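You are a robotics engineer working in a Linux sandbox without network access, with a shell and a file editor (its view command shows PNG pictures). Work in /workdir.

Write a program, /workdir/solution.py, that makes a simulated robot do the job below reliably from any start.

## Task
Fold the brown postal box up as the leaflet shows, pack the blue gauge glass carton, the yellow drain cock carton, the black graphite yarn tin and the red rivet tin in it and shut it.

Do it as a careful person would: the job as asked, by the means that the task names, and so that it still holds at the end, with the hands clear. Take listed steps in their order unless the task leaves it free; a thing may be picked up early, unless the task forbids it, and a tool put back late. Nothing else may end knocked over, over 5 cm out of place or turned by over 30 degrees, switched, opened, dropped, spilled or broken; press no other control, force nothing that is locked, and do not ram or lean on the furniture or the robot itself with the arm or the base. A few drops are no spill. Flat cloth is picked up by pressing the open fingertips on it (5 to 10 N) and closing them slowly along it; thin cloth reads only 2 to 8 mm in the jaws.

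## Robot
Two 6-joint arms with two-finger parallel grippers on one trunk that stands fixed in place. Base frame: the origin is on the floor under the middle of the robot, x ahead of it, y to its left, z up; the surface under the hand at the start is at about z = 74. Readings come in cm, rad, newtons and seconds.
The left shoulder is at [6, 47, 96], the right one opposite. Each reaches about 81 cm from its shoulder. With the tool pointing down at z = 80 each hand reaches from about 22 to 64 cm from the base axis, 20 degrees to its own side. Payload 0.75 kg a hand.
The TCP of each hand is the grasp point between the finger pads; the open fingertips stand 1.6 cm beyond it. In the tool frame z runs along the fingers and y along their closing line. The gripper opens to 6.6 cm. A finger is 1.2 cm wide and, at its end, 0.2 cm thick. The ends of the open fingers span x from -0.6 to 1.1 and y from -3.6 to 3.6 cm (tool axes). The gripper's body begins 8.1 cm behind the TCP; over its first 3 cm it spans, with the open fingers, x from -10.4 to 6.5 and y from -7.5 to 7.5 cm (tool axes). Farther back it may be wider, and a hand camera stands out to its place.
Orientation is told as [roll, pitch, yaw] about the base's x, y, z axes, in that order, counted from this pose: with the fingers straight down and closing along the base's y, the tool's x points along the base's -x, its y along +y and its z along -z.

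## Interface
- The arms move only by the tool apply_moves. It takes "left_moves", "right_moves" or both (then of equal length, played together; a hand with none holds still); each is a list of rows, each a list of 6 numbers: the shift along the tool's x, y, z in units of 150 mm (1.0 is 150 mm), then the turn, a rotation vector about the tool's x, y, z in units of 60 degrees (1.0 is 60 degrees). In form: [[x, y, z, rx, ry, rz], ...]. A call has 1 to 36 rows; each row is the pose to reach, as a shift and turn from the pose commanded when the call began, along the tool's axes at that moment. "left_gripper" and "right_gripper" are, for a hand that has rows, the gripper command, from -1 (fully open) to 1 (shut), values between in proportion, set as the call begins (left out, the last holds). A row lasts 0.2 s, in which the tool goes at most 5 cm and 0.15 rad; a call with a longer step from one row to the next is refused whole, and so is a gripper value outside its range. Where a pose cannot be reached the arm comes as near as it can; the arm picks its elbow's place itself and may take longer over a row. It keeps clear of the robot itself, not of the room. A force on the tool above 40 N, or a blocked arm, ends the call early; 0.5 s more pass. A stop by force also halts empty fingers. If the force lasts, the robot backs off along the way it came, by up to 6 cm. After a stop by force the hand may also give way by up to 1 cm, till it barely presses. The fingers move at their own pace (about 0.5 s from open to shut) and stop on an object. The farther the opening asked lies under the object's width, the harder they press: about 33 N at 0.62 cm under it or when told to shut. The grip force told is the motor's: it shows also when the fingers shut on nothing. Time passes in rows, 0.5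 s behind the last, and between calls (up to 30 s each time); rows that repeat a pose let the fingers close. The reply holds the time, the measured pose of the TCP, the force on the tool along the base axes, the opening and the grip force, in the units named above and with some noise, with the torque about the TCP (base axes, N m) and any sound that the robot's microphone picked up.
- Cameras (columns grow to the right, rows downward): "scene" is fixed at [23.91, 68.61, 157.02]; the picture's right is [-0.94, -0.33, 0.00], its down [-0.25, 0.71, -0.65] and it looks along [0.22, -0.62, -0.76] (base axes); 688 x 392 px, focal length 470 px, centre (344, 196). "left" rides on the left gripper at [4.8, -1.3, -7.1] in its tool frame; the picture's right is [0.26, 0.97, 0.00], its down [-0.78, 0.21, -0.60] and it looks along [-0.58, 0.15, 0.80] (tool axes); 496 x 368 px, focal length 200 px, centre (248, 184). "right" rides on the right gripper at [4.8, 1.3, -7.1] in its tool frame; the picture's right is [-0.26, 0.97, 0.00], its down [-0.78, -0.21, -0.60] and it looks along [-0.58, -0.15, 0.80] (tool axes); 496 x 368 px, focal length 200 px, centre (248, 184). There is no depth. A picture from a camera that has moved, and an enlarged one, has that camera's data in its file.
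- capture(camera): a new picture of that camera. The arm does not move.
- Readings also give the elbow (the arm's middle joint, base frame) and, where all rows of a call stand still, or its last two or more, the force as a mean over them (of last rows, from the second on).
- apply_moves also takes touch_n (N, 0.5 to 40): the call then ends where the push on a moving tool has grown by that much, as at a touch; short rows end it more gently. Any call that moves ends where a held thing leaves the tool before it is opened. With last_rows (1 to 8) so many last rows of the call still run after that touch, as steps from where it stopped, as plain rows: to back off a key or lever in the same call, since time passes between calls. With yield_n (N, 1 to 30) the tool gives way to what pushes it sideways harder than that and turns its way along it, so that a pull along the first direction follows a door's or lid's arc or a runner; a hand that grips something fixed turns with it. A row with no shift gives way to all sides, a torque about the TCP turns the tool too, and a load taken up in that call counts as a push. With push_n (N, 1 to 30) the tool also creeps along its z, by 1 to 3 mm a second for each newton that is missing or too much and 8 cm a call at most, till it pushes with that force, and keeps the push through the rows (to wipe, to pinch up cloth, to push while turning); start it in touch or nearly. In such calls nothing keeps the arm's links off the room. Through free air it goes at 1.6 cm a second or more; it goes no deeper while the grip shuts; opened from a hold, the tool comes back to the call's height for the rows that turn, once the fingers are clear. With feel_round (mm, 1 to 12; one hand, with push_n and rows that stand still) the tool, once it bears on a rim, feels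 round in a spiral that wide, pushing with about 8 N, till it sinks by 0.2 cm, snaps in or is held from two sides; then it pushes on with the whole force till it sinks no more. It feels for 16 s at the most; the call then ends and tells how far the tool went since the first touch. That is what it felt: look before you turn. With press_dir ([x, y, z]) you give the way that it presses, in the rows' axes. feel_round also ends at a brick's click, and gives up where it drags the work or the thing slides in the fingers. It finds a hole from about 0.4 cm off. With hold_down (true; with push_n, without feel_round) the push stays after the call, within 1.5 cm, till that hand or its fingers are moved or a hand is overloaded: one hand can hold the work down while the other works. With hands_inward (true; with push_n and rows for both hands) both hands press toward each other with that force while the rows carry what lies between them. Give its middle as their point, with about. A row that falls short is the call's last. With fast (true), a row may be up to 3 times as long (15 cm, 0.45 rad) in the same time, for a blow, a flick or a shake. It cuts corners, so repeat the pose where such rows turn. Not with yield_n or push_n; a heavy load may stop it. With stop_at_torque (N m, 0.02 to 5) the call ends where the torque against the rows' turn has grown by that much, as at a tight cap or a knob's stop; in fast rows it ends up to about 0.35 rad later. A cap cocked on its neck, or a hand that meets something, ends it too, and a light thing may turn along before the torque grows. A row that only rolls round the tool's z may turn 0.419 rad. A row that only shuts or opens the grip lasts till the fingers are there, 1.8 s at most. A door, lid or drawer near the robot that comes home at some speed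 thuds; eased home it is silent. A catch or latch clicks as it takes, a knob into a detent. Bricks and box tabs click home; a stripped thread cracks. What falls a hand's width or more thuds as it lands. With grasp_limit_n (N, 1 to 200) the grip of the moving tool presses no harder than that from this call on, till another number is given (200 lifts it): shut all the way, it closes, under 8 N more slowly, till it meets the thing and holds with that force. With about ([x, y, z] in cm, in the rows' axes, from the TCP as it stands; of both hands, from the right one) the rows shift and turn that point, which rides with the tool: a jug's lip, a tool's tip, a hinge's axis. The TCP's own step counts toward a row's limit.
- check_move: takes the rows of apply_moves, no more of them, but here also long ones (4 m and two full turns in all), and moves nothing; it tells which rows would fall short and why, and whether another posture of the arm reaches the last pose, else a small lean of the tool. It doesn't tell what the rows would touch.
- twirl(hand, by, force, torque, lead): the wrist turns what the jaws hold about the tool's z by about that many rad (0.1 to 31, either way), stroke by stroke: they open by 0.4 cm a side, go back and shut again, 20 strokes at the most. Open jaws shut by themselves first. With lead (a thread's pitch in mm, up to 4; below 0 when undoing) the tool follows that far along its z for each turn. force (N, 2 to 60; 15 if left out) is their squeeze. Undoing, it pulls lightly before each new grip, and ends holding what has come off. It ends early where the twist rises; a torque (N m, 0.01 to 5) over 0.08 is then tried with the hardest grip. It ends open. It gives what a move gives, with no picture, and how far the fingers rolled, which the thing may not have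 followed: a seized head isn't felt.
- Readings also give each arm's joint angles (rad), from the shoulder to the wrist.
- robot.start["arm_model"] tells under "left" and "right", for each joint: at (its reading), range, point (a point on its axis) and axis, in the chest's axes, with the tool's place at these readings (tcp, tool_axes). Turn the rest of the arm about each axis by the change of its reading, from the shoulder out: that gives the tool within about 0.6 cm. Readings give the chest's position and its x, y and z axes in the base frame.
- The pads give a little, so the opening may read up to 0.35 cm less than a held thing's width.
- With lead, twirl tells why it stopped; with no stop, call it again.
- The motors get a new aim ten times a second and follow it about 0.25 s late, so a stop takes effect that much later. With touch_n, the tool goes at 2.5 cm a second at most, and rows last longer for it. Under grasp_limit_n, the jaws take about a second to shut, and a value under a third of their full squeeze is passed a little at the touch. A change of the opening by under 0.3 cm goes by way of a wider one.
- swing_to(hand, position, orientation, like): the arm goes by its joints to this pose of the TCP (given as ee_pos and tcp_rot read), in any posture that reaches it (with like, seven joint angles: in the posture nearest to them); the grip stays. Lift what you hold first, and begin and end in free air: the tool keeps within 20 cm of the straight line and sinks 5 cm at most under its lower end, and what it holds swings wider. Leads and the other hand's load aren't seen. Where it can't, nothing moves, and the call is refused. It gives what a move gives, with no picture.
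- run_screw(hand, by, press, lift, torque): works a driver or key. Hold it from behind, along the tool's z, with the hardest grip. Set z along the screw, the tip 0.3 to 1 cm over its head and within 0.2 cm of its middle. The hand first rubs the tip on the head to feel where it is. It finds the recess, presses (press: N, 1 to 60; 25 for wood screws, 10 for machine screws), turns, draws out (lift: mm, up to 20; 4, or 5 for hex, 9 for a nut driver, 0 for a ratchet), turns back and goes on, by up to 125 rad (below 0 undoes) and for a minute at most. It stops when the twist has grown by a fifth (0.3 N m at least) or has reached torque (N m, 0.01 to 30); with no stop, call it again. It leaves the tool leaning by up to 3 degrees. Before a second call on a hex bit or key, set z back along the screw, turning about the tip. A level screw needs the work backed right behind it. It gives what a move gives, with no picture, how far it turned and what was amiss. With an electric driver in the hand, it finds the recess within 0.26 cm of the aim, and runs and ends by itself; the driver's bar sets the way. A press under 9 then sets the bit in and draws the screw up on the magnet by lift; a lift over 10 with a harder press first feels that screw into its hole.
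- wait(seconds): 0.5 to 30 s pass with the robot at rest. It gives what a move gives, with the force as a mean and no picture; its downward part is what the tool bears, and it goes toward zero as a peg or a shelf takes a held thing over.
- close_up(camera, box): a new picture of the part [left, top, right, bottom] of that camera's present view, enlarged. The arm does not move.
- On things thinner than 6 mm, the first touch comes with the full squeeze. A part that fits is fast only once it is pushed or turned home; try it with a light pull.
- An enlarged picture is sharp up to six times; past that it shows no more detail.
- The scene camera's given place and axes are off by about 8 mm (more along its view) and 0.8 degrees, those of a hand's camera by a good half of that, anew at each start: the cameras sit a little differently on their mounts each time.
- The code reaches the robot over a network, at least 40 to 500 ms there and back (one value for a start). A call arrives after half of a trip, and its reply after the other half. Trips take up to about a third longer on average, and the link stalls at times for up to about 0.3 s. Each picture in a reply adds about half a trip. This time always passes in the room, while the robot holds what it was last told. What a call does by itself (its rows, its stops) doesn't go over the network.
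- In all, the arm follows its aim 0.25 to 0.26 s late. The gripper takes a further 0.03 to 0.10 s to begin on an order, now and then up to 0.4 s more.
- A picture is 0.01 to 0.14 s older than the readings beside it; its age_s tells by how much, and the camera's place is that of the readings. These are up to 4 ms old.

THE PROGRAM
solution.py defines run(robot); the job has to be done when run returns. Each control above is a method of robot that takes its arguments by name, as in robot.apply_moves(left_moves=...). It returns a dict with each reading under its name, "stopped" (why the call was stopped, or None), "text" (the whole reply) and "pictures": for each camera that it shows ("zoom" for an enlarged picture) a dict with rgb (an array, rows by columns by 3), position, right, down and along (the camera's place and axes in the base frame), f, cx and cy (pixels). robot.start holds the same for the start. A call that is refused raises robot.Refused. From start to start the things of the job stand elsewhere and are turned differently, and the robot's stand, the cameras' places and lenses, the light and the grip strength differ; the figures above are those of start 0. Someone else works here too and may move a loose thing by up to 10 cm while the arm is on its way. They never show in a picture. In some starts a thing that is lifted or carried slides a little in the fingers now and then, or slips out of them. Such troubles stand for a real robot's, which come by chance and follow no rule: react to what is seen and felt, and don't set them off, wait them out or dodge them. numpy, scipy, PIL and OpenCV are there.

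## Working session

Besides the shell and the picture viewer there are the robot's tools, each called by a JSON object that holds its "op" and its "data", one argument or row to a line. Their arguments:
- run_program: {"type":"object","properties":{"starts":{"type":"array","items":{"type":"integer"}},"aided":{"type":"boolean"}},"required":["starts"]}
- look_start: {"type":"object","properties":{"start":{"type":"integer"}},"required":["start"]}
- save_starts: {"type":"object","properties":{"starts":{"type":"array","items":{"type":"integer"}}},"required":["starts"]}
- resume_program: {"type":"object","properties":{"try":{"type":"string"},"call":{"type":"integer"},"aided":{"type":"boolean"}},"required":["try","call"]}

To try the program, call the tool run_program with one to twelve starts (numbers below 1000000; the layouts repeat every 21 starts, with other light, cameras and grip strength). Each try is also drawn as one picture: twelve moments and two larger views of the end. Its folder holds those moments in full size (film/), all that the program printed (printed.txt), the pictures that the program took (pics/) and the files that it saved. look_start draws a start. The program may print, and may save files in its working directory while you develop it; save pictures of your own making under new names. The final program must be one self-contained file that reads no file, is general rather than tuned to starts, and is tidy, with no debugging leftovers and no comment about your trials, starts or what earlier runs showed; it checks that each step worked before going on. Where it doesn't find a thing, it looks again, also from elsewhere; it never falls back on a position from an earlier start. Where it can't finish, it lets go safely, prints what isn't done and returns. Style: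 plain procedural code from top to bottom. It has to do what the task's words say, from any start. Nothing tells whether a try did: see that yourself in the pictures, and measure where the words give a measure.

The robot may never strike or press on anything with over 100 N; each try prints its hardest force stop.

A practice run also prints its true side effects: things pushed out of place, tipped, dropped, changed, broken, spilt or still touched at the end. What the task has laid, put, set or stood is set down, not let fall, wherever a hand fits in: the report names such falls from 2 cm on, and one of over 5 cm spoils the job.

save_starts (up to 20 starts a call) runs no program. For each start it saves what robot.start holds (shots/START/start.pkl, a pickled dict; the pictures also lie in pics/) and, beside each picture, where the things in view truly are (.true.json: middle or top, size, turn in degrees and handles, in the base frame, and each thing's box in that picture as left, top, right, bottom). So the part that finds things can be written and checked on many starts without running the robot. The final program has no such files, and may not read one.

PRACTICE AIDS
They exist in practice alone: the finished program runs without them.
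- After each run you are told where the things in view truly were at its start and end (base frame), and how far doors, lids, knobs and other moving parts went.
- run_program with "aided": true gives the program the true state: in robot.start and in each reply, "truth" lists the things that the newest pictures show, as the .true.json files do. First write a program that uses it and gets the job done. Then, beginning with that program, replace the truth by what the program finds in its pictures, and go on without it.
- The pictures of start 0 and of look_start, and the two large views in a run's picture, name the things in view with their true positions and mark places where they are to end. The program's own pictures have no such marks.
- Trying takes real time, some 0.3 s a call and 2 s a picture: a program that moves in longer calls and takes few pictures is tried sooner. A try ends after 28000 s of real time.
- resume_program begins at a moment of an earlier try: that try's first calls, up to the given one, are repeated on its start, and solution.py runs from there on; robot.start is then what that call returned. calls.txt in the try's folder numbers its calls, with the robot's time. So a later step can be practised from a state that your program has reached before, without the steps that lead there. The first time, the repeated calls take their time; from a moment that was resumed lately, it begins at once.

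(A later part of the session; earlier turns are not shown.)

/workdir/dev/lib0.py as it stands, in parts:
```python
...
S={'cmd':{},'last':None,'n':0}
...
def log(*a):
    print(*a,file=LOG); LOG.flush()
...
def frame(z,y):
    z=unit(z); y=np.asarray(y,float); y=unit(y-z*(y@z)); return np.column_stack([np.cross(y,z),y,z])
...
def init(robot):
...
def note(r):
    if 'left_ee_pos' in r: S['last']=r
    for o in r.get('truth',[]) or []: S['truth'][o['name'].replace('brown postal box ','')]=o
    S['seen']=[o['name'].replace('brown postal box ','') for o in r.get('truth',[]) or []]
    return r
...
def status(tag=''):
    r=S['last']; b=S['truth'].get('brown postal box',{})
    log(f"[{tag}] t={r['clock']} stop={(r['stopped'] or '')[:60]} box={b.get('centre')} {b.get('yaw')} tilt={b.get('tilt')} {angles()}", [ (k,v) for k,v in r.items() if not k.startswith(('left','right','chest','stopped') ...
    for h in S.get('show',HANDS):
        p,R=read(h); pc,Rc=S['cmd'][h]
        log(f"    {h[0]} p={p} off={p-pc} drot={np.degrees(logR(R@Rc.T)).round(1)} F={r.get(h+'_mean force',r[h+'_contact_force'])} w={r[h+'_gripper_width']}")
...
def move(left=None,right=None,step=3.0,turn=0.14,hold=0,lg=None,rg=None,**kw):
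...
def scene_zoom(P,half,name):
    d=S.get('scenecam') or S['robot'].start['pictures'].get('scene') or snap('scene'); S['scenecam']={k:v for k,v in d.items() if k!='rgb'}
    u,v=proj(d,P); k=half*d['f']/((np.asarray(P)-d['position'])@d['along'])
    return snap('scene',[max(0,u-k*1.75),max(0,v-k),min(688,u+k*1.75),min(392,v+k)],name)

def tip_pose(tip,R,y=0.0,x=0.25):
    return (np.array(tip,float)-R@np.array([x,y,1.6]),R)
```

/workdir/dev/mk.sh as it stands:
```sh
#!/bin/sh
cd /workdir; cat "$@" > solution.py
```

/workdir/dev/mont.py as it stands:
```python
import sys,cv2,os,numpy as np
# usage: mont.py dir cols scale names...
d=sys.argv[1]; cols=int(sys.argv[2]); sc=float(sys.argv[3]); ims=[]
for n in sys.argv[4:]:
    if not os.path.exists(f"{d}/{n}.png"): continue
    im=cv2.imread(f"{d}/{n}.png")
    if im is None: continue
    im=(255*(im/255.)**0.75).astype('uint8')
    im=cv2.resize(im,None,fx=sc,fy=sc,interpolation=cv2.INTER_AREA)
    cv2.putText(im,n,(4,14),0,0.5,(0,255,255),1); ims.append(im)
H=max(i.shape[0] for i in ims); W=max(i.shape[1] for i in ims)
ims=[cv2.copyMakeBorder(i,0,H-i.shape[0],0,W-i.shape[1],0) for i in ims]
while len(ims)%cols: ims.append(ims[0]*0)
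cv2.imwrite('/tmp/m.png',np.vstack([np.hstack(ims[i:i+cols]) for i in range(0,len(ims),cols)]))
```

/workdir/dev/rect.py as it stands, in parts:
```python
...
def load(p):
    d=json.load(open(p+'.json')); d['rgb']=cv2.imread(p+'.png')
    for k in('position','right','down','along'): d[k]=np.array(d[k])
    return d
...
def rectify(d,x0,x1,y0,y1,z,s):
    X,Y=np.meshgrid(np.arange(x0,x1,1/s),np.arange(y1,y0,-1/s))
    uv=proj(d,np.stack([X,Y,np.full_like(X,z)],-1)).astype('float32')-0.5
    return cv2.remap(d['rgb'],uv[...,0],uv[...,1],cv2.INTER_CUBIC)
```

View /workdir/runs/017_start0/film.png

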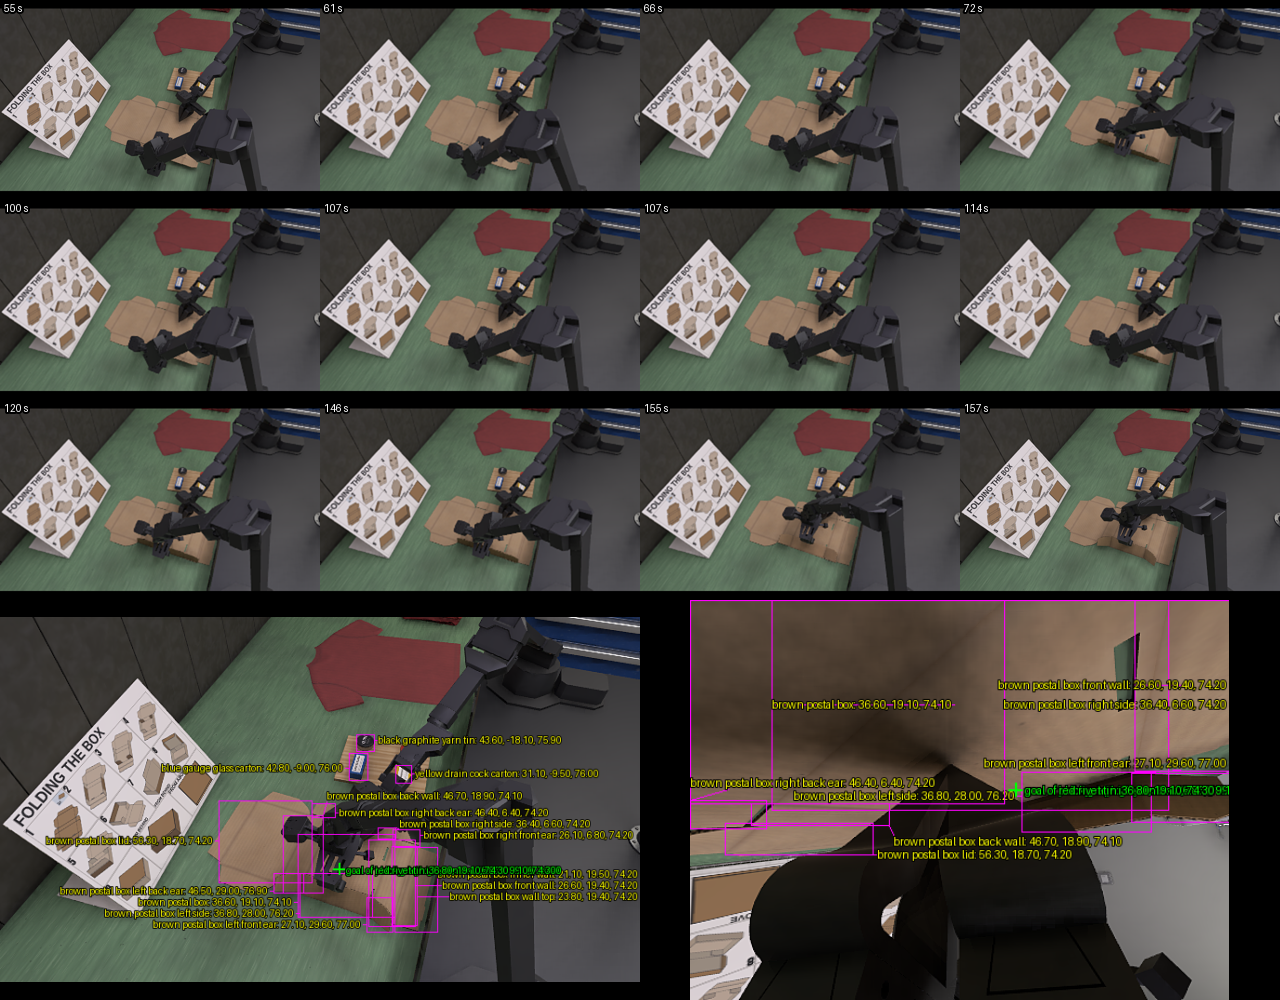

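```bash
cd /workdir && cat runs/015_start0/solution.py | sed -n '/^def tip_pose/,$p'; cat > dev/e3.py <<'EOF'
RESUME='/workdir/runs/015_start0'
def run(robot):
    init(robot)
    def RL(phi):
        phi=np.radians(phi); return frame([0,-np.cos(phi),-np.sin(phi)],[0,np.sin(phi),-np.cos(phi)])
    S['show']=['left']
    A=lambda:S['truth']['left side']['now']
    h=S['truth']['left side']['pivot'][1]+0.2
    def P(r,a,phi,dz=0.6,y=3.3): return tip_pose([36.5,h+r*np.cos(np.radians(a)),74.15+dz+r*np.sin(np.radians(a))],RL(phi),y)
    move(left=[P(7,10,50),P(6,2,50,0.1)],step=1,hold=1)
    move(left=P(3.9,2,50,0.1),step=0.3,hold=1)
    move(left=[P(3.9,a,50) for a in (10,20,30,40)],step=0.5,hold=1)
    def fold(top,w=0):
        move(left=[P(3.7,a+6,np.clip(a-20,50,85)) for a in list(range(40,top,10))+[top]],step=0.7,hold=2); a1=A()
        for i in range(w): note(robot.wait(seconds=30))
        a2=A()
        move(left=[P(3.7,a,np.clip(a-20,50,85),0.2) for a in range(top-10,29,-10)],step=0.7,hold=1); log(top,w,'max',a1,a2,'rel',A())
    fold(90); fold(90); fold(90); fold(90,1); fold(90,3)
    a0=A(); h=S['truth']['left side']['pivot'][1]
    move(left=[P(7,30,55),P(7,a0,a0,0.4,0),P(1.8,a0,a0,0.4,0)],step=1,hold=2,lg=-0.3); status('around')
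    move(left=S['cmd']['left'],hold=5,lg=1); status('pinched')
    p,R=S['cmd']['right']; move(right=(p+[0,-6,8],R),step=1.5); status('right off')
    for a in (70,90,110,120,130,140):
        move(left=P(1.8,a,a,0.2,0),step=0.7,turn=0.08,hold=2); status(f'rot {a}')
    scene_zoom([36,24,78],14,'z1')
    move(left=[P(1.8,a,a,0.2,0) for a in (120,105,95)],step=0.7,turn=0.08,hold=2); status('back')
    move(left=S['cmd']['left'],hold=4,lg=-0.5); status('open')
    p,R=S['cmd']['left']; move(left=(p+[0,0,6],R)); status('up')
    log(robot.start['arm_model'] if 'arm_model' in robot.start else '')
EOF
sh dev/mk.sh dev/lib0.py dev/e3.py
```

```text
def tip_pose(tip,R,y=0.0,x=0.25):
    return (np.array(tip,float)-R@np.array([x,y,1.6]),R)
def run(robot):
    init(robot)
    d=unit([29.5,58,0]); t=np.radians(35)
    Rr=frame(d*np.sin(t)+[0,0,-np.cos(t)],[-d[1],d[0],0])
    def RL(phi):
        phi=np.radians(phi); return frame([0,-np.cos(phi),-np.sin(phi)],[0,np.sin(phi),-np.cos(phi)])
    swing('left',*tip_pose([35.6,37,82],RL(80),3.3))
    move(right=tip_pose([35.5,11.5,82],Rr),rg=1)
    move(right=tip_pose([35.5,11.5,74.6],Rr),step=1.5,hold=1)
    r=move(right=S['cmd']['right'],hold=8,push_n=18,press_dir=(Rr.T@[0,0,-1]).tolist(),hold_down=True)
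    S['show']=['left']
    A=lambda:S['truth']['left side']['now']
    for k,(phi,over) in enumerate([(78,1.7),(50,1.5),(35,1.3)]):
        R=rv([0,np.radians(3),0])@RL(phi)
        c=S['truth']['left side']['pivot']; e=c[1]+4.83+0.2
        move(left=[tip_pose([36,e+1.0,78],R,3.3),tip_pose([36,e+0.7,74.9],R,3.3)],step=2,hold=1)
        r=move(left=tip_pose([36,e+0.7,73.5],R,3.3),step=0.1,touch_n=3)
        snap('left',[275,130,357,191],name=f'a{k}_t')
        p,R=S['cmd']['left']; z=p[2]; p=tip_pose([36,e-over,74],R,3.3)[0]; p[2]=z
        r=move(left=(p,R),step=0.2,push_n=3,press_dir=(R.T@[0,0,-1]).tolist()); status(f'slide')
        snap('left',[275,130,357,191],name=f'a{k}_s')
        p=S['cmd']['left'][0].copy(); p[2]=read('left')[0][2]; S['cmd']['left']=(p.copy(),R)
        p1=read('left')[0]
        for j,aa in enumerate((0,3,6,9,12,15,20,25,30)):
            r=move(left=[(p+[0.3,-4.8*(1-np.cos(a)),4.8*np.sin(a)+1.0],R) for a in np.radians([aa])],step=0.2,hold=0)
            log(aa,A(),read('left')[0]-p1,read('left')[0]-S['cmd']['left'][0],r['left_contact_force'])
            snap('left',[275,130,357,191],name=f'a{k}_{j}')
            if aa>5 and A()<2: break
        p=S['cmd']['left'][0]
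        move(left=(p+[0,4,0],R),step=1,hold=1); log('rel',A())
        if A()>2: break
```

{"op": "resume_program", "data": {
  "try": "runs/015_start0",
  "call": 48,
  "aided": true
}}

```text
start 0: the program ran to its end; ended at 242 s after 31 calls; force stops 0; side effects: none; picture: runs/018_start0/film.png
truly, at the start (base frame, cm): brown postal box middle [35.5, 17.5, 74.1], turned -90.0 degrees; blue gauge glass carton middle [42.8, -9.0, 76.0], turned -85.0 degrees; brown postal box inside top [35.7, 17.5, 74.3], turned -90.0 degrees; yellow drain cock carton middle [31.1, -9.5, 76.0], turned -85.0 degrees; black graphite yarn tin middle [43.6, -18.1, 75.9], turned -85.0 degrees; red rivet tin middle [31.9, -18.7, 75.9], turned -85.0 degrees; order board middle [36.9, -13.3, 74.5], turned -85.0 degrees; brown postal box front wall middle [25.5, 17.5, 74.1], turned to -0.0 degrees (shut 90.0, open 0.0); brown postal box wall top middle [22.7, 17.6, 74.1], turned to -0.0 degrees (shut 90.0, open 0.0); brown postal box right side middle [35.4, 4.9, 74.1], turned to 0.0 degrees (shut 90.0, open 0.0); brown postal box inner wall middle [20.0, 17.6, 74.1], turned to -0.0 degrees (shut 90.0, open 0.0); brown postal box right front ear middle [25.2, 5.0, 74.1], turned to -0.0 degrees (shut 90.0, open 0.0); brown postal box back wall middle [45.6, 17.4, 74.1], turned to -0.0 degrees (shut 90.0, open 0.0); brown postal box left side middle [35.7, 30.0, 74.1], turned to 0.0 degrees (shut 90.0, open 0.0); brown postal box left front ear middle [25.4, 30.1, 74.1], turned to -0.0 degrees (shut 90.0, open 0.0); brown postal box right back ear middle [45.5, 4.8, 74.1], turned to 0.0 degrees (shut 90.0, open 0.0)
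truly, at the end (base frame, cm): brown postal box middle [38.2, 19.0, 74.1], turned -92.0 degrees; blue gauge glass carton middle [42.8, -9.0, 76.0], turned -85.0 degrees; brown postal box inside top [38.4, 19.0, 74.3], turned -92.0 degrees; yellow drain cock carton middle [31.1, -9.5, 76.0], turned -85.0 degrees; black graphite yarn tin middle [43.6, -18.1, 75.9], turned -85.0 degrees; brown postal box right side middle [37.7, 6.5, 74.2], turned to 1.2 degrees (shut 90.0, open 0.0); brown postal box left side middle [38.6, 29.7, 76.5], turned to 77.4 degrees (shut 90.0, open 0.0); brown postal box right front ear middle [27.5, 6.9, 74.2], turned to 0.8 degrees (shut 90.0, open 0.0); brown postal box left front ear middle [28.4, 30.2, 76.5], turned to -1.1 degrees (shut 90.0, open 0.0); brown postal box left back ear middle [48.6, 29.4, 76.5], turned to -1.1 degrees (shut 90.0, open 0.0); brown postal box right back ear middle [47.7, 6.1, 74.2], turned to 0.3 degrees (shut 90.0, open 0.0); brown postal box front wall middle [28.1, 19.4, 74.2], turned to 0.3 degrees (shut 90.0, open 0.0); brown postal box wall top middle [25.4, 19.5, 74.2], turned to -0.0 degrees (shut 90.0, open 0.0); brown postal box back wall middle [48.3, 18.6, 74.2], turned to 0.0 degrees (shut 90.0, open 0.0); brown postal box inner wall middle [22.7, 19.6, 74.2], turned to -0.0 degrees (shut 90.0, open 0.0); order board middle [36.9, -13.3, 74.5], turned -85.0 degrees
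truly, parts that move: brown postal box front wall turns from 90 (shut) to 0 (open) degrees: -0 at the start, -0 to 0.9 on the way, 0.3 at the end; brown postal box wall top turns from 90 (shut) to 0 (open) degrees: -0 at the start, -0 to -0 on the way, -0 at the end; brown postal box right side turns from 90 (shut) to 0 (open) degrees: 0 at the start, 0 to 1.5 on the way, 1.2 at the end; brown postal box inner wall turns from 90 (shut) to 0 (open) degrees: -0 at the start, -0 to -0 on the way, -0 at the end; brown postal box right front ear turns from 90 (shut) to 0 (open) degrees: -0 at the start, -0 to 0.9 on the way, 0.8 at the end; brown postal box back wall turns from 90 (shut) to 0 (open) degrees: -0 at the start, -1.1 to 0.2 on the way, 0 at the end; brown postal box left side turns from 90 (shut) to 0 (open) degrees: 0 at the start, 0 to 138 on the way, 77.4 at the end; brown postal box left front ear turns from 90 (shut) to 0 (open) degrees: -0 at the start, -4.5 to -0 on the way, -1.1 at the end
```

```bash
cd /workdir && cut -c1-1800 runs/018_start0/log.txt
```

```text
resumed 56.9 56.9
90 0 max 79.7 79.7 rel 44.3
90 0 max 84.2 84.2 rel 44.3
90 0 max 87.0 87.0 rel 46.8
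90 1 max 87.2 90.7 rel 52.2
90 3 max 89.9 93.3 rel 54.2
[around] t=218.6 stop= box=[36.9, 19.1, 74.1] -93.0 tilt=0 ls=54 rs=1 
    l p=[36.56 31.24 77.31] off=[-0.19  0.05  0.  ] drot=[ 0.3  0.2 -0.2] F=[-6.91, 1.98, 4.98] w=4.3
[pinched] t=220.9 stop= box=[37.0, 19.1, 74.2] -93.0 tilt=0 ls=56 rs=1 
    l p=[36.73 31.71 77.02] off=[-0.02  0.52 -0.29] drot=[0.8 0.  0.1] F=[-5.76, 3.5, 1.57] w=0.19
[right off] t=223.1 stop= box=[36.6, 18.4, 74.3] -94.0 tilt=1 ls=53 rs=1 
    l p=[36.5  31.09 77.17] off=[-0.25 -0.1  -0.14] drot=[ 0.1  0.2 -0.6] F=[-5.7, 1.0, 2.5] w=0.18
[rot 70] t=225.0 stop= box=[36.6, 18.6, 74.1] -93.0 tilt=0 ls=70 rs=1 
    l p=[36.33 30.24 77.41] off=[-0.42 -0.12 -0.13] drot=[-0.3  0.7 -0.5] F=[-5.46, 2.48, 7.84] w=0.19
[rot 90] t=227.2 stop= box=[37.5, 19.1, 74.3] -92.0 tilt=1 bw=-1 ls=91 rs=1 
    l p=[36.51 29.31 77.64] off=[-0.24  0.11 -0.11] drot=[0.2 0.  0. ] F=[-8.05, 4.29, 3.03] w=0.19
[rot 110] t=229.3 stop= box=[37.8, 19.1, 74.4] -93.0 tilt=1 bw=-1 fw=1 ls=110 rfe=1 rs=1 
    l p=[36.58 28.14 77.44] off=[-0.17  0.1  -0.1 ] drot=[-0.   0.1 -0.5] F=[-7.83, 6.4, 3.11] w=0.19
[rot 120] t=231.1 stop= box=[38.1, 19.2, 74.3] -92.0 tilt=1 fw=1 ls=120 rfe=1 rs=1 
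    l p=[36.62 27.68 77.2 ] off=[-0.13  0.18 -0.09] drot=[ 0.1 -0.2 -0.2] F=[-7.31, 7.03, 3.67] w=0.18
[rot 130] t=232.8 stop= box=[38.2, 19.1, 74.4] -92.0 tilt=1 ls=130 rfe=1 rs=1 
    l p=[36.65 27.21 76.86] off=[-0.1   0.2  -0.09] drot=[ 0.1 -0.1 -0.2] F=[-7.53, 8.0, 4.03] w=0.18
[rot 140] t=234.6 stop= box=[38.3, 19.0, 74.4] -92.0 tilt=1 lbe=-4 lfe=-4 ls=138 rfe=1 rs=2 
    l p=[36.72 26.79 76.43] off=[-0.03  0.19 -0.11] drot=[ 0.2  0.2 -0.2] F=[-7.42, 9.12, 5.47] w=0.21
[back] t=238.9 stop= box=[38.2, 19.0, 74.1] -92.0 tilt=0 lbe=-1 lfe=-1 ls=97 rfe=1 rs=1 
    l p=[37.11 28.83 77.58] off=[ 0.36 -0.07 -0.16] drot=[ 0.3 -0.6 -0.2] F=[9.2, -5.68, 0.18] w=0.21
[open] t=241.1 stop= box=[38.2, 19.0, 74.1] -92.0 tilt=0 lbe=-1 lfe=-1 ls=77 rfe=1 rs=1 
    l p=[36.89 28.9  77.5 ] off=[ 0.14 -0.   -0.24] drot=[ 0.3 -0.2 -0.2] F=[4.73, -2.88, -0.98] w=4.9
[up] t=242.2 stop= box=[38.2, 19.0, 74.1] -92.0 tilt=0 lbe=-1 lfe=-1 ls=77 rfe=1 rs=1 
    l p=[36.32 29.22 82.74] off=[-0.43  0.32 -1.  ] drot=[ 1.1  0.8 -0. ] F=[-0.9, 0.4, -7.4] w=4.9
{'left': {'at': [0.88471, 0.16668, 0.0, 1.43292, 0.00017, 1.5591, 0.88122], 'range': [[-3.05433, 3.05433], [-1.81514, 1.22173], [0.0, 0.0], [0.03491, 3.10669], [-3.05433, 3.05433], [-1.8326, 2.19911], [-3.05433, 3.05433]], 'point': [[6.0, 47.0, -4.81], [6.0, 47.0, 0.0], [6.0, 47.0, 0.0], [12.87, 38.6, 28.6], [25.54, 23.14, 28.02], [31.87, 15.4, 27.73], [31.75, 15.54, 17.26]], 'axis': [[0.0, 0.0, -1.0], [0.7738, 0.6335, 0.0], [0.0, 0.0, 0.0], [0.7738, 0.6335, 0.0], [-0.6332, 0.7734, 0.0288], [0.7738, 0.6335, -0.0002], [0.0111, -0.0131, 0.9999]], 'slides': [False, False, False, False, False, False, False], 'tcp': [31.66, 15.66, 7.76], 'tool_axes': [[-0.9999, 0.0027, 0.0103], [0.0028, 0.9999, 0.0131], [-0.0103, 0.0131, -0.9999]]}, 'right': {'at':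 [0.73688, 0.24731, 0.0, 1.52943, 0.00175, 1.38038, 0.72972], 'range': [[-3.05433, 3.05433], [-1.81514, 1.22173], [0.0, 0.0], [0.03491, 3.10669], [-3.05433, 3.05433], [-1.8326, 2.19911], [-3.05433, 3.05433]], 'point': [[6.0, -47.0, -4.8], [6.0, -47.0, 0.0], [6.0, -47.0, 0.0], [15.71, -38.18, 27.63], [30.21, -25.03, 23.54], [37.46, -18.45, 21.49], [37.33, -18.55, 11.02]], 'axis': [[0.0, 0.0, 1.0], [-0.672, 0.7406, 0.0], [0.0, 0.0, 0.0], [-0.672, 0.7406, 0.0], [0.7249, 0.6578, -0.2045], [-0.6717, 0.7408, 0.0017], [-0.0127, -0.0092, -0.9999]], 'slides': [False, False, False, False, False, False, False], 'tcp': [37.22, -18.64, 1.52], 'tool_axes': [[-0.9999, -0.006, 0.012], [-0.0061, 0.9999, -0.0092], [-0.0119, -0.0092, -0.9999]]}}
```

```bash
cd /workdir && cat > /tmp/a.py <<'EOF'
import pickle,numpy as np,cv2,sys,json
sys.path.insert(0,'dev'); from rect import *
acc=None
for n in ['sall']+[f's{i}' for i in range(8)]:
    d=pickle.load(open(f'runs/005_start0/{n}.pkl','rb'))['pic']; d=dict(d); d['rgb']=d['rgb'][...,::-1].copy()
    im=rectify(d,14,70,0,35,74.3,24); m=dict(d); m['rgb']=np.ones(d['rgb'].shape[:2],'uint8')*255
    k=cv2.erode(rectify(m,14,70,0,35,74.3,24),np.ones((5,5)))>250
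    if acc is None: acc=im
    else: acc[k]=im[k]
cv2.imwrite('/tmp/m.png',(255*(acc/255.)**0.8).astype('uint8'))
for s in range(20):
    t=json.load(open(f'shots/{s}/pics/000_scene.true.json')); t=t if isinstance(t,list) else t.get('things',t)
    o={x['name']:x for x in t}
    b=o.get('brown postal box'); bo=o.get('order board')
    print(s,b and (b['centre'],b['yaw']),bo and (bo['centre'],bo['yaw']))
EOF
python3 /tmp/a.py
```

```text
0 ([35.5, 17.5, 74.1], -90.0) ([36.9, -13.3, 74.5], -85.0)
1 ([38.4, 24.9, 74.1], -64.0) ([35.0, -10.1, 74.5], -73.0)
2 ([43.5, 25.7, 74.1], -75.0) ([38.0, -4.4, 74.5], -92.0)
3 ([35.9, 21.8, 74.1], -99.0) ([35.5, -6.3, 74.5], -89.0)
4 ([35.3, 18.3, 74.1], -125.0) ([36.7, -16.4, 74.5], -88.0)
5 ([37.1, 19.1, 74.1], -81.0) ([36.4, -9.0, 74.5], -94.0)
6 ([42.1, 17.0, 74.1], -56.0) ([37.9, -14.8, 74.5], -88.0)
7 ([39.8, 24.3, 74.1], -72.0) ([37.7, -9.7, 74.5], -84.0)
8 ([39.8, 18.2, 74.1], -81.0) ([36.2, -11.2, 74.5], -74.0)
9 ([38.3, 23.7, 74.1], -73.0) ([37.0, -7.7, 74.5], -100.0)
10 ([42.6, 28.2, 74.1], -63.0) ([37.6, -5.9, 74.5], -82.0)
11 ([34.5, 17.5, 74.1], -56.0) ([36.0, -11.9, 74.5], -88.0)
12 ([40.5, 23.7, 74.1], -66.0) ([39.5, -6.7, 74.5], -86.0)
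13 ([38.2, 21.7, 74.1], -82.0) ([35.4, -11.2, 74.5], -91.0)
14 ([35.3, 20.1, 74.1], -87.0) ([37.4, -10.0, 74.5], -86.0)
15 ([41.7, 19.9, 74.1], -64.0) ([39.5, -15.6, 74.5], -70.0)
16 ([41.6, 20.6, 74.1], -72.0) ([39.8, -6.6, 74.5], -89.0)
17 ([40.8, 22.4, 74.1], -80.0) ([35.5, -8.2, 74.5], -82.0)
18 ([35.0, 19.5, 74.1], -86.0) ([36.0, -16.4, 74.5], -75.0)
19 ([35.9, 16.7, 74.1], -78.0) ([36.3, -15.7, 74.5], -103.0)
```

View /tmp/m.png

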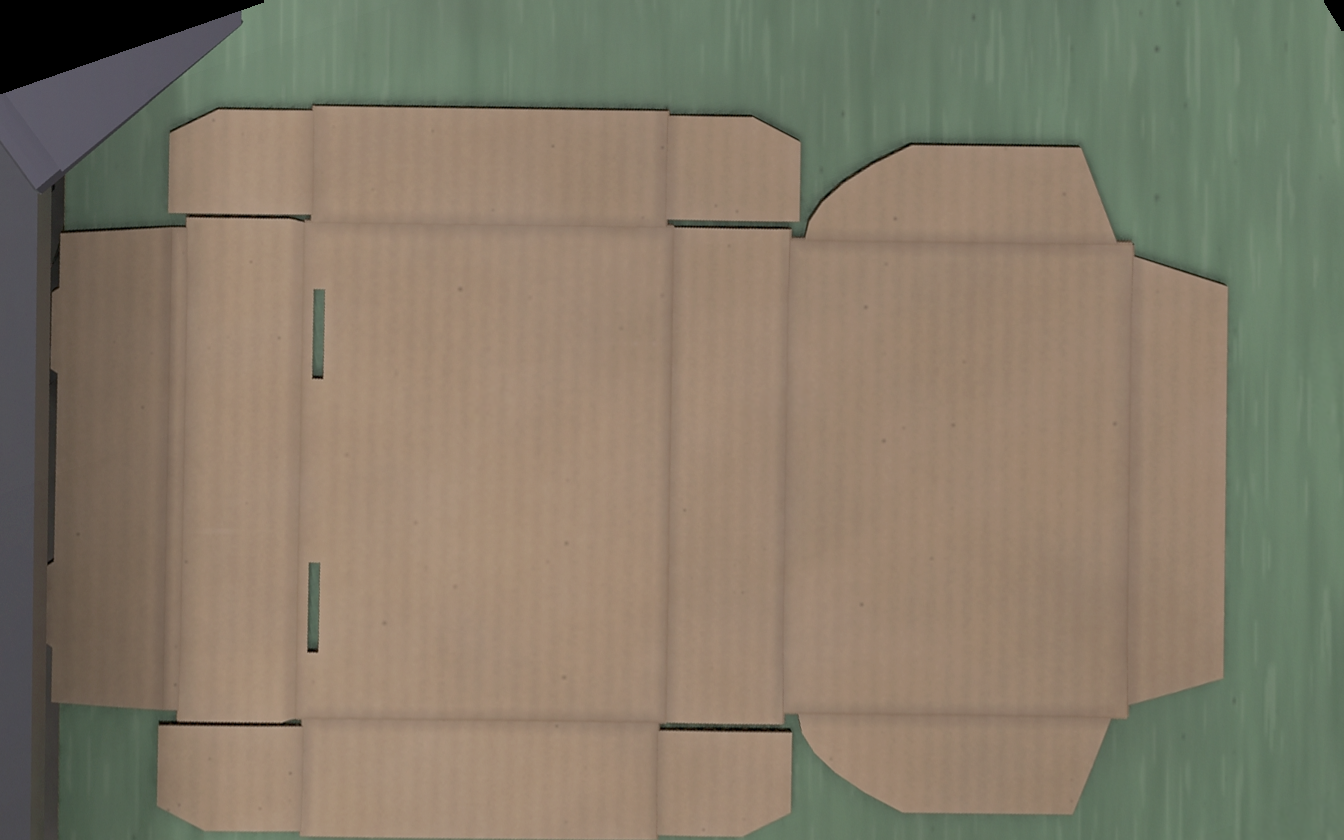

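```bash
cd /workdir && cat > /tmp/a.py <<'EOF'
import numpy as np,cv2
src=np.float32([(306,223),(674,227),(299,719),(667,724)]); dst=np.float32([(-7.66,10.16),(7.66,10.16),(-7.66,-10.16),(7.66,-10.16)])
H=cv2.getPerspectiveTransform(src,dst)
im=cv2.imread('/tmp/m.png')
s=24
A=np.array([[s,0,19*s],[0,-s,16*s],[0,0,1.]])
w=cv2.warpPerspective(im,A@H,(51*s,32*s),flags=cv2.INTER_CUBIC)
P={'side':[(313,105),(668,110)],'fe':[(313,110),(218,109),(170,131),(169,212),(310,215)],'be':[(668,115),(752,116),(800,141),(799,221),(668,219)],'fw':[(305,221),(290,218),(187,217)],'in':[(187,227),(172,227),(62,232),(60,289),(50,292),(50,368),(57,372)],'bw':[(674,227),(791,229)],'lid':[(791,237),(1133,242)],'wing':[(805,237),(808,222),(820,203),(842,183),(875,162),(912,145),(1081,147),(1116,241)],'tuck':[(1133,256),(1227,287),(1223,678),(1128,705)],
'Rside':[(301,835),(657,839)],'Rfe':[(301,832),(205,830),(157,806),(160,724),(300,725)],'Rbe':[(657,836),(743,836),(791,812),(791,731),(660,731)],'Rfw':[(177,721),(285,721),(298,717)],'Rin':[(177,710),(52,702)],'Rbw':[(783,724)],'Rlid':[(783,713),(1128,718)],'Rwing':[(799,714),(802,733),(814,753),(836,773),(868,793),(903,812),(1073,814),(1111,718)],'slot':[(314,290),(325,290),(323,378),(312,378),(309,563),(320,563),(318,652),(307,652)]}
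for k,v in P.items(): print(k,cv2.perspectiveTransform(np.float32([v]),H)[0].round(2).tolist().__repr__()[:0],[tuple(round(float(x),2) for x in q) for q in cv2.perspectiveTransform(np.float32([v]),H)[0]])
EOF
python3 /tmp/a.py; python3 - <<'EOF'
import cv2,numpy as np
ims=[cv2.imread(f'/workdir/shots/{s}/pics/000_scene.png') for s in (1,2,4,6,10,11)]
cv2.imwrite('/tmp/m.png',np.vstack([np.hstack(ims[i:i+2]) for i in (0,2,4)]))
EOF
```

```text
side  [(-7.44, 15.0), (7.34, 14.94)]
fe  [(-7.43, 14.79), (-11.4, 14.79), (-13.39, 13.87), (-13.38, 10.55), (-7.5, 10.49)]
be  [(7.35, 14.74), (10.83, 14.73), (12.84, 13.73), (12.85, 10.46), (7.41, 10.48)]
fw  [(-7.7, 10.24), (-8.33, 10.36), (-12.63, 10.35)]
in  [(-12.62, 9.94), (-13.25, 9.94), (-17.85, 9.68), (-17.89, 7.34), (-18.31, 7.22), (-18.27, 4.1), (-17.97, 3.94)]
bw  [(7.66, 10.16), (12.52, 10.13)]
lid  [(12.52, 9.8), (26.69, 9.75)]
wing  [(13.1, 9.81), (13.22, 10.42), (13.71, 11.21), (14.61, 12.03), (15.96, 12.9), (17.49, 13.61), (24.48, 13.6), (25.98, 9.78)]
tuck  [(26.7, 9.18), (30.6, 7.96), (30.66, -7.98), (26.75, -9.13)]
Rside  [(-7.51, -14.91), (7.31, -14.87)]
Rfe  [(-7.51, -14.79), (-11.52, -14.76), (-13.54, -13.81), (-13.46, -10.44), (-7.61, -10.41)]
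Rbe  [(7.31, -14.74), (10.88, -14.69), (12.86, -13.69), (12.81, -10.38), (7.37, -10.45)]
Rfw  [(-12.75, -10.31), (-8.24, -10.25), (-7.7, -10.08)]
Rin  [(-12.76, -9.86), (-17.99, -9.6)]
Rbw  [(12.48, -10.1)]
Rlid  [(12.47, -9.65), (26.76, -9.66)]
Rwing  [(13.13, -9.68), (13.27, -10.45), (13.78, -11.26), (14.7, -12.07), (16.04, -12.87), (17.5, -13.62), (24.54, -13.61), (26.06, -9.67)]
slot  [(-7.29, 7.42), (-6.83, 7.42), (-6.86, 3.82), (-7.32, 3.81), (-7.33, -3.77), (-6.88, -3.76), (-6.91, -7.41), (-7.37, -7.41)]
```

View /tmp/m.png

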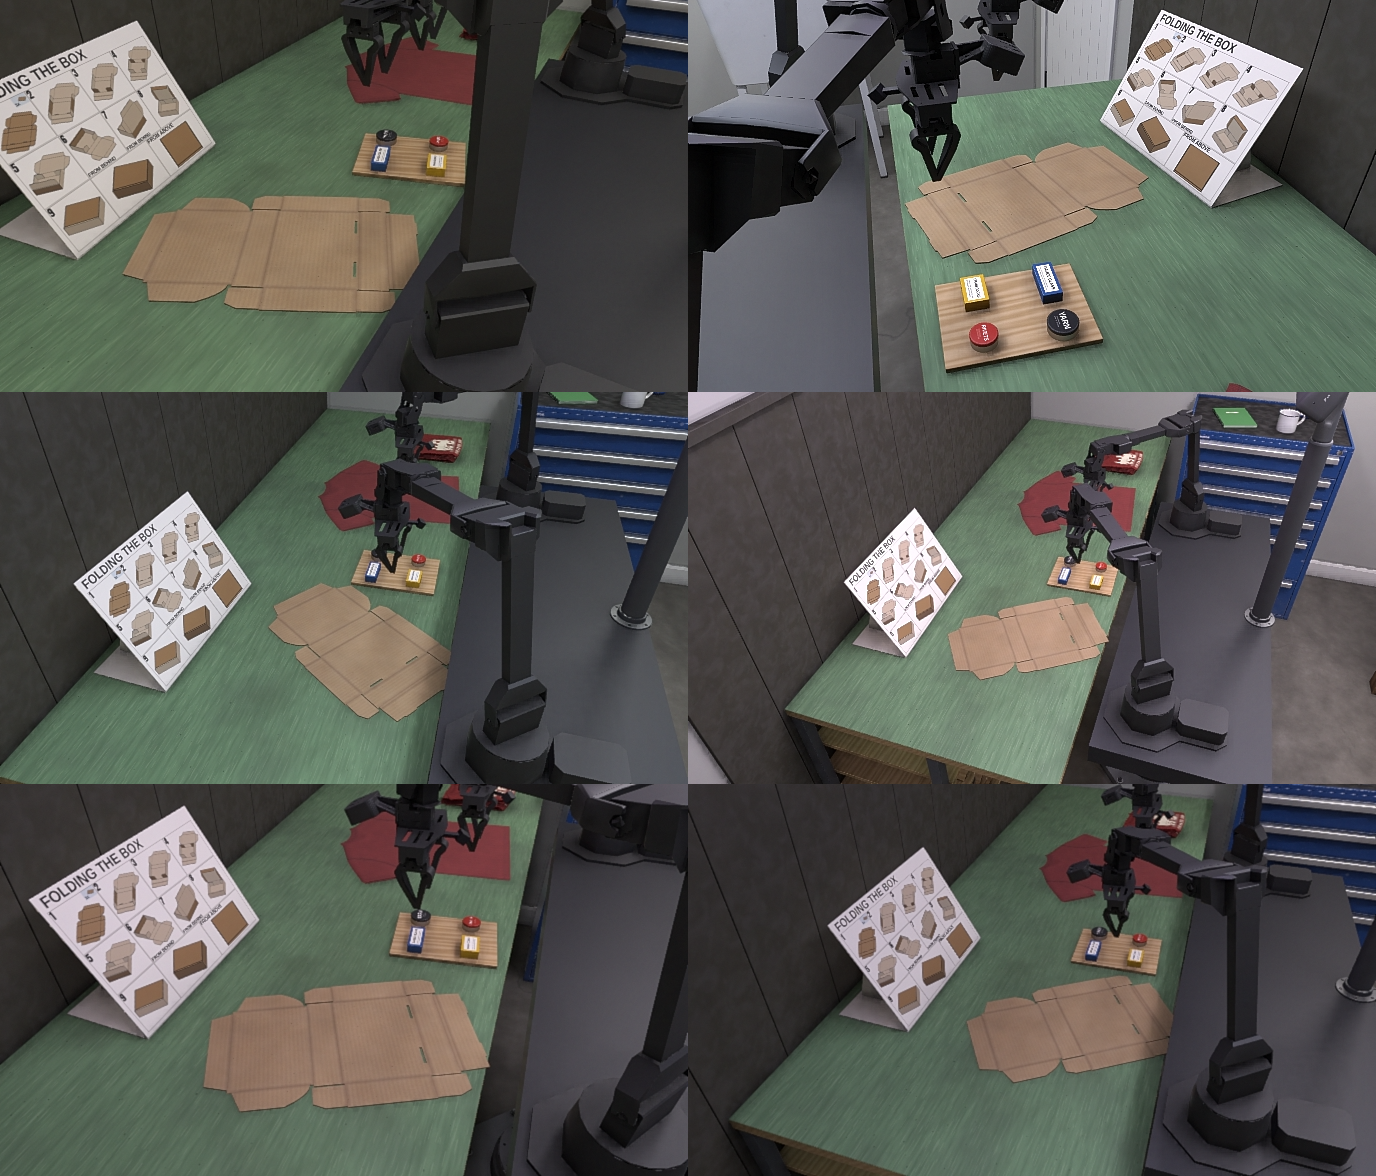

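```bash
cd /workdir && python3 - <<'EOF'
import json
t=json.load(open('shots/10/pics/000_scene.true.json')); t=t if isinstance(t,list) else t.get('things',t)
for x in t[:16]: print({k:v for k,v in x.items() if k not in('box',)})
EOF
python3 -c "
import pickle
d=pickle.load(open('/workdir/runs/015_start0/states.pkl','rb')); s=pickle.loads(d[max(d)]); print(list(s['truth']))"
```

```text
{'name': 'brown postal box', 'centre': [42.6, 28.2, 74.1], 'size': [20.3, 15.3, 0.3], 'yaw': -63.0, 'tilt': 0, 'foot_top_z': [74.0, 74.3]}
{'name': 'blue gauge glass carton', 'centre': [43.2, -1.3, 76.0], 'size': [7.4, 3.2, 2.0], 'yaw': -82.0, 'tilt': 0, 'foot_top_z': [75.0, 77.0]}
{'name': 'brown postal box inside', 'top': [42.8, 28.2, 74.3], 'size': [17.6, 11.6], 'yaw': -63.0}
{'name': 'yellow drain cock carton', 'centre': [31.6, -2.5, 76.0], 'size': [5.8, 3.8, 2.0], 'yaw': -82.0, 'tilt': 0, 'foot_top_z': [75.0, 77.0]}
{'name': 'black graphite yarn tin', 'centre': [44.5, -10.4, 75.9], 'size': [4.8, 4.8, 1.9], 'yaw': -82.0, 'tilt': 0, 'foot_top_z': [75.0, 76.9]}
{'name': 'red rivet tin', 'centre': [32.9, -11.6, 75.9], 'size': [4.2, 4.2, 1.9], 'yaw': -82.0, 'tilt': 0, 'foot_top_z': [75.0, 76.9]}
{'name': 'order board', 'centre': [37.6, -5.9, 74.5], 'size': [17.0, 23.0, 1.0], 'yaw': -82.0, 'tilt': 0, 'foot_top_z': [74.0, 75.0]}
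{'name': 'brown postal box front wall', 'centre': [33.6, 23.6, 74.1], 'moves': 'turns', 'axis': [-0.45, 0.89, 0.0], 'pivot': [35.8, 24.7, 74.1], 'now': -0.0, 'shut_open': [90.0, 0.0]}
{'name': 'brown postal box wall top', 'centre': [31.2, 22.3, 74.1], 'moves': 'turns', 'axis': [-0.45, 0.89, 0.0], 'pivot': [31.5, 22.5, 74.1], 'now': -0.0, 'shut_open': [90.0, 0.0]}
{'name': 'brown postal box inner wall', 'centre': [28.8, 21.1, 74.1], 'handles': [[27.4, 20.4, 74.1]], 'moves': 'turns', 'axis': [-0.45, 0.89, 0.0], 'pivot': [30.9, 22.2, 74.1], 'now': -0.0, 'shut_open': [90.0, 0.0]}
{'name': 'brown postal box right front ear', 'centre': [39.2, 12.3, 74.1], 'handles': [[37.0, 11.7, 74.1]], 'moves': 'turns', 'axis': [-0.45, 0.89, 0.0], 'pivot': [41.8, 13.6, 74.1], 'now': -0.0, 'shut_open': [90.0, 0.0]}
{'name': 'brown postal box right side', 'centre': [48.3, 17.0, 74.1], 'moves': 'turns', 'axis': [-0.89, -0.45, 0.0], 'pivot': [47.2, 19.1, 74.1], 'now': 0.0, 'shut_open': [90.0, 0.0]}
{'name': 'brown postal box left front ear', 'centre': [27.8, 34.7, 74.1], 'handles': [[26.2, 32.8, 74.1]], 'moves': 'turns', 'axis': [-0.45, 0.89, 0.0], 'pivot': [30.4, 36.1, 74.1], 'now': -0.0, 'shut_open': [90.0, 0.0]}
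{'name': 'brown postal box left side', 'centre': [36.9, 39.4, 74.1], 'moves': 'turns', 'axis': [0.89, 0.45, 0.0], 'pivot': [38.0, 37.2, 74.1], 'now': 0.0, 'shut_open': [90.0, 0.0]}
{'name': 'brown postal box back wall', 'centre': [51.6, 32.7, 74.1], 'moves': 'turns', 'axis': [0.45, -0.89, 0.0], 'pivot': [49.4, 31.6, 74.1], 'now': -0.0, 'shut_open': [90.0, 0.0]}
{'name': 'brown postal box right back ear', 'centre': [57.2, 21.5, 74.1], 'handles': [[58.9, 22.8, 74.1]], 'moves': 'turns', 'axis': [0.45, -0.89, 0.0], 'pivot': [54.9, 20.2, 74.1], 'now': 0.0, 'shut_open': [90.0, 0.0]}
['brown postal box', 'blue gauge glass carton', 'inside', 'yellow drain cock carton', 'black graphite yarn tin', 'red rivet tin', 'order board', 'front wall', 'wall top', 'right side', 'inner wall', 'right front ear', 'back wall', 'left side', 'left front ear', 'right back ear', 'left back ear', 'left lid wing', 'lid']
```

```bash
cd /workdir && python3 dev/mont.py runs/005_start0 3 0.9 l1 l2 l3 l4 l5 g1
```

```text
(no output)
```

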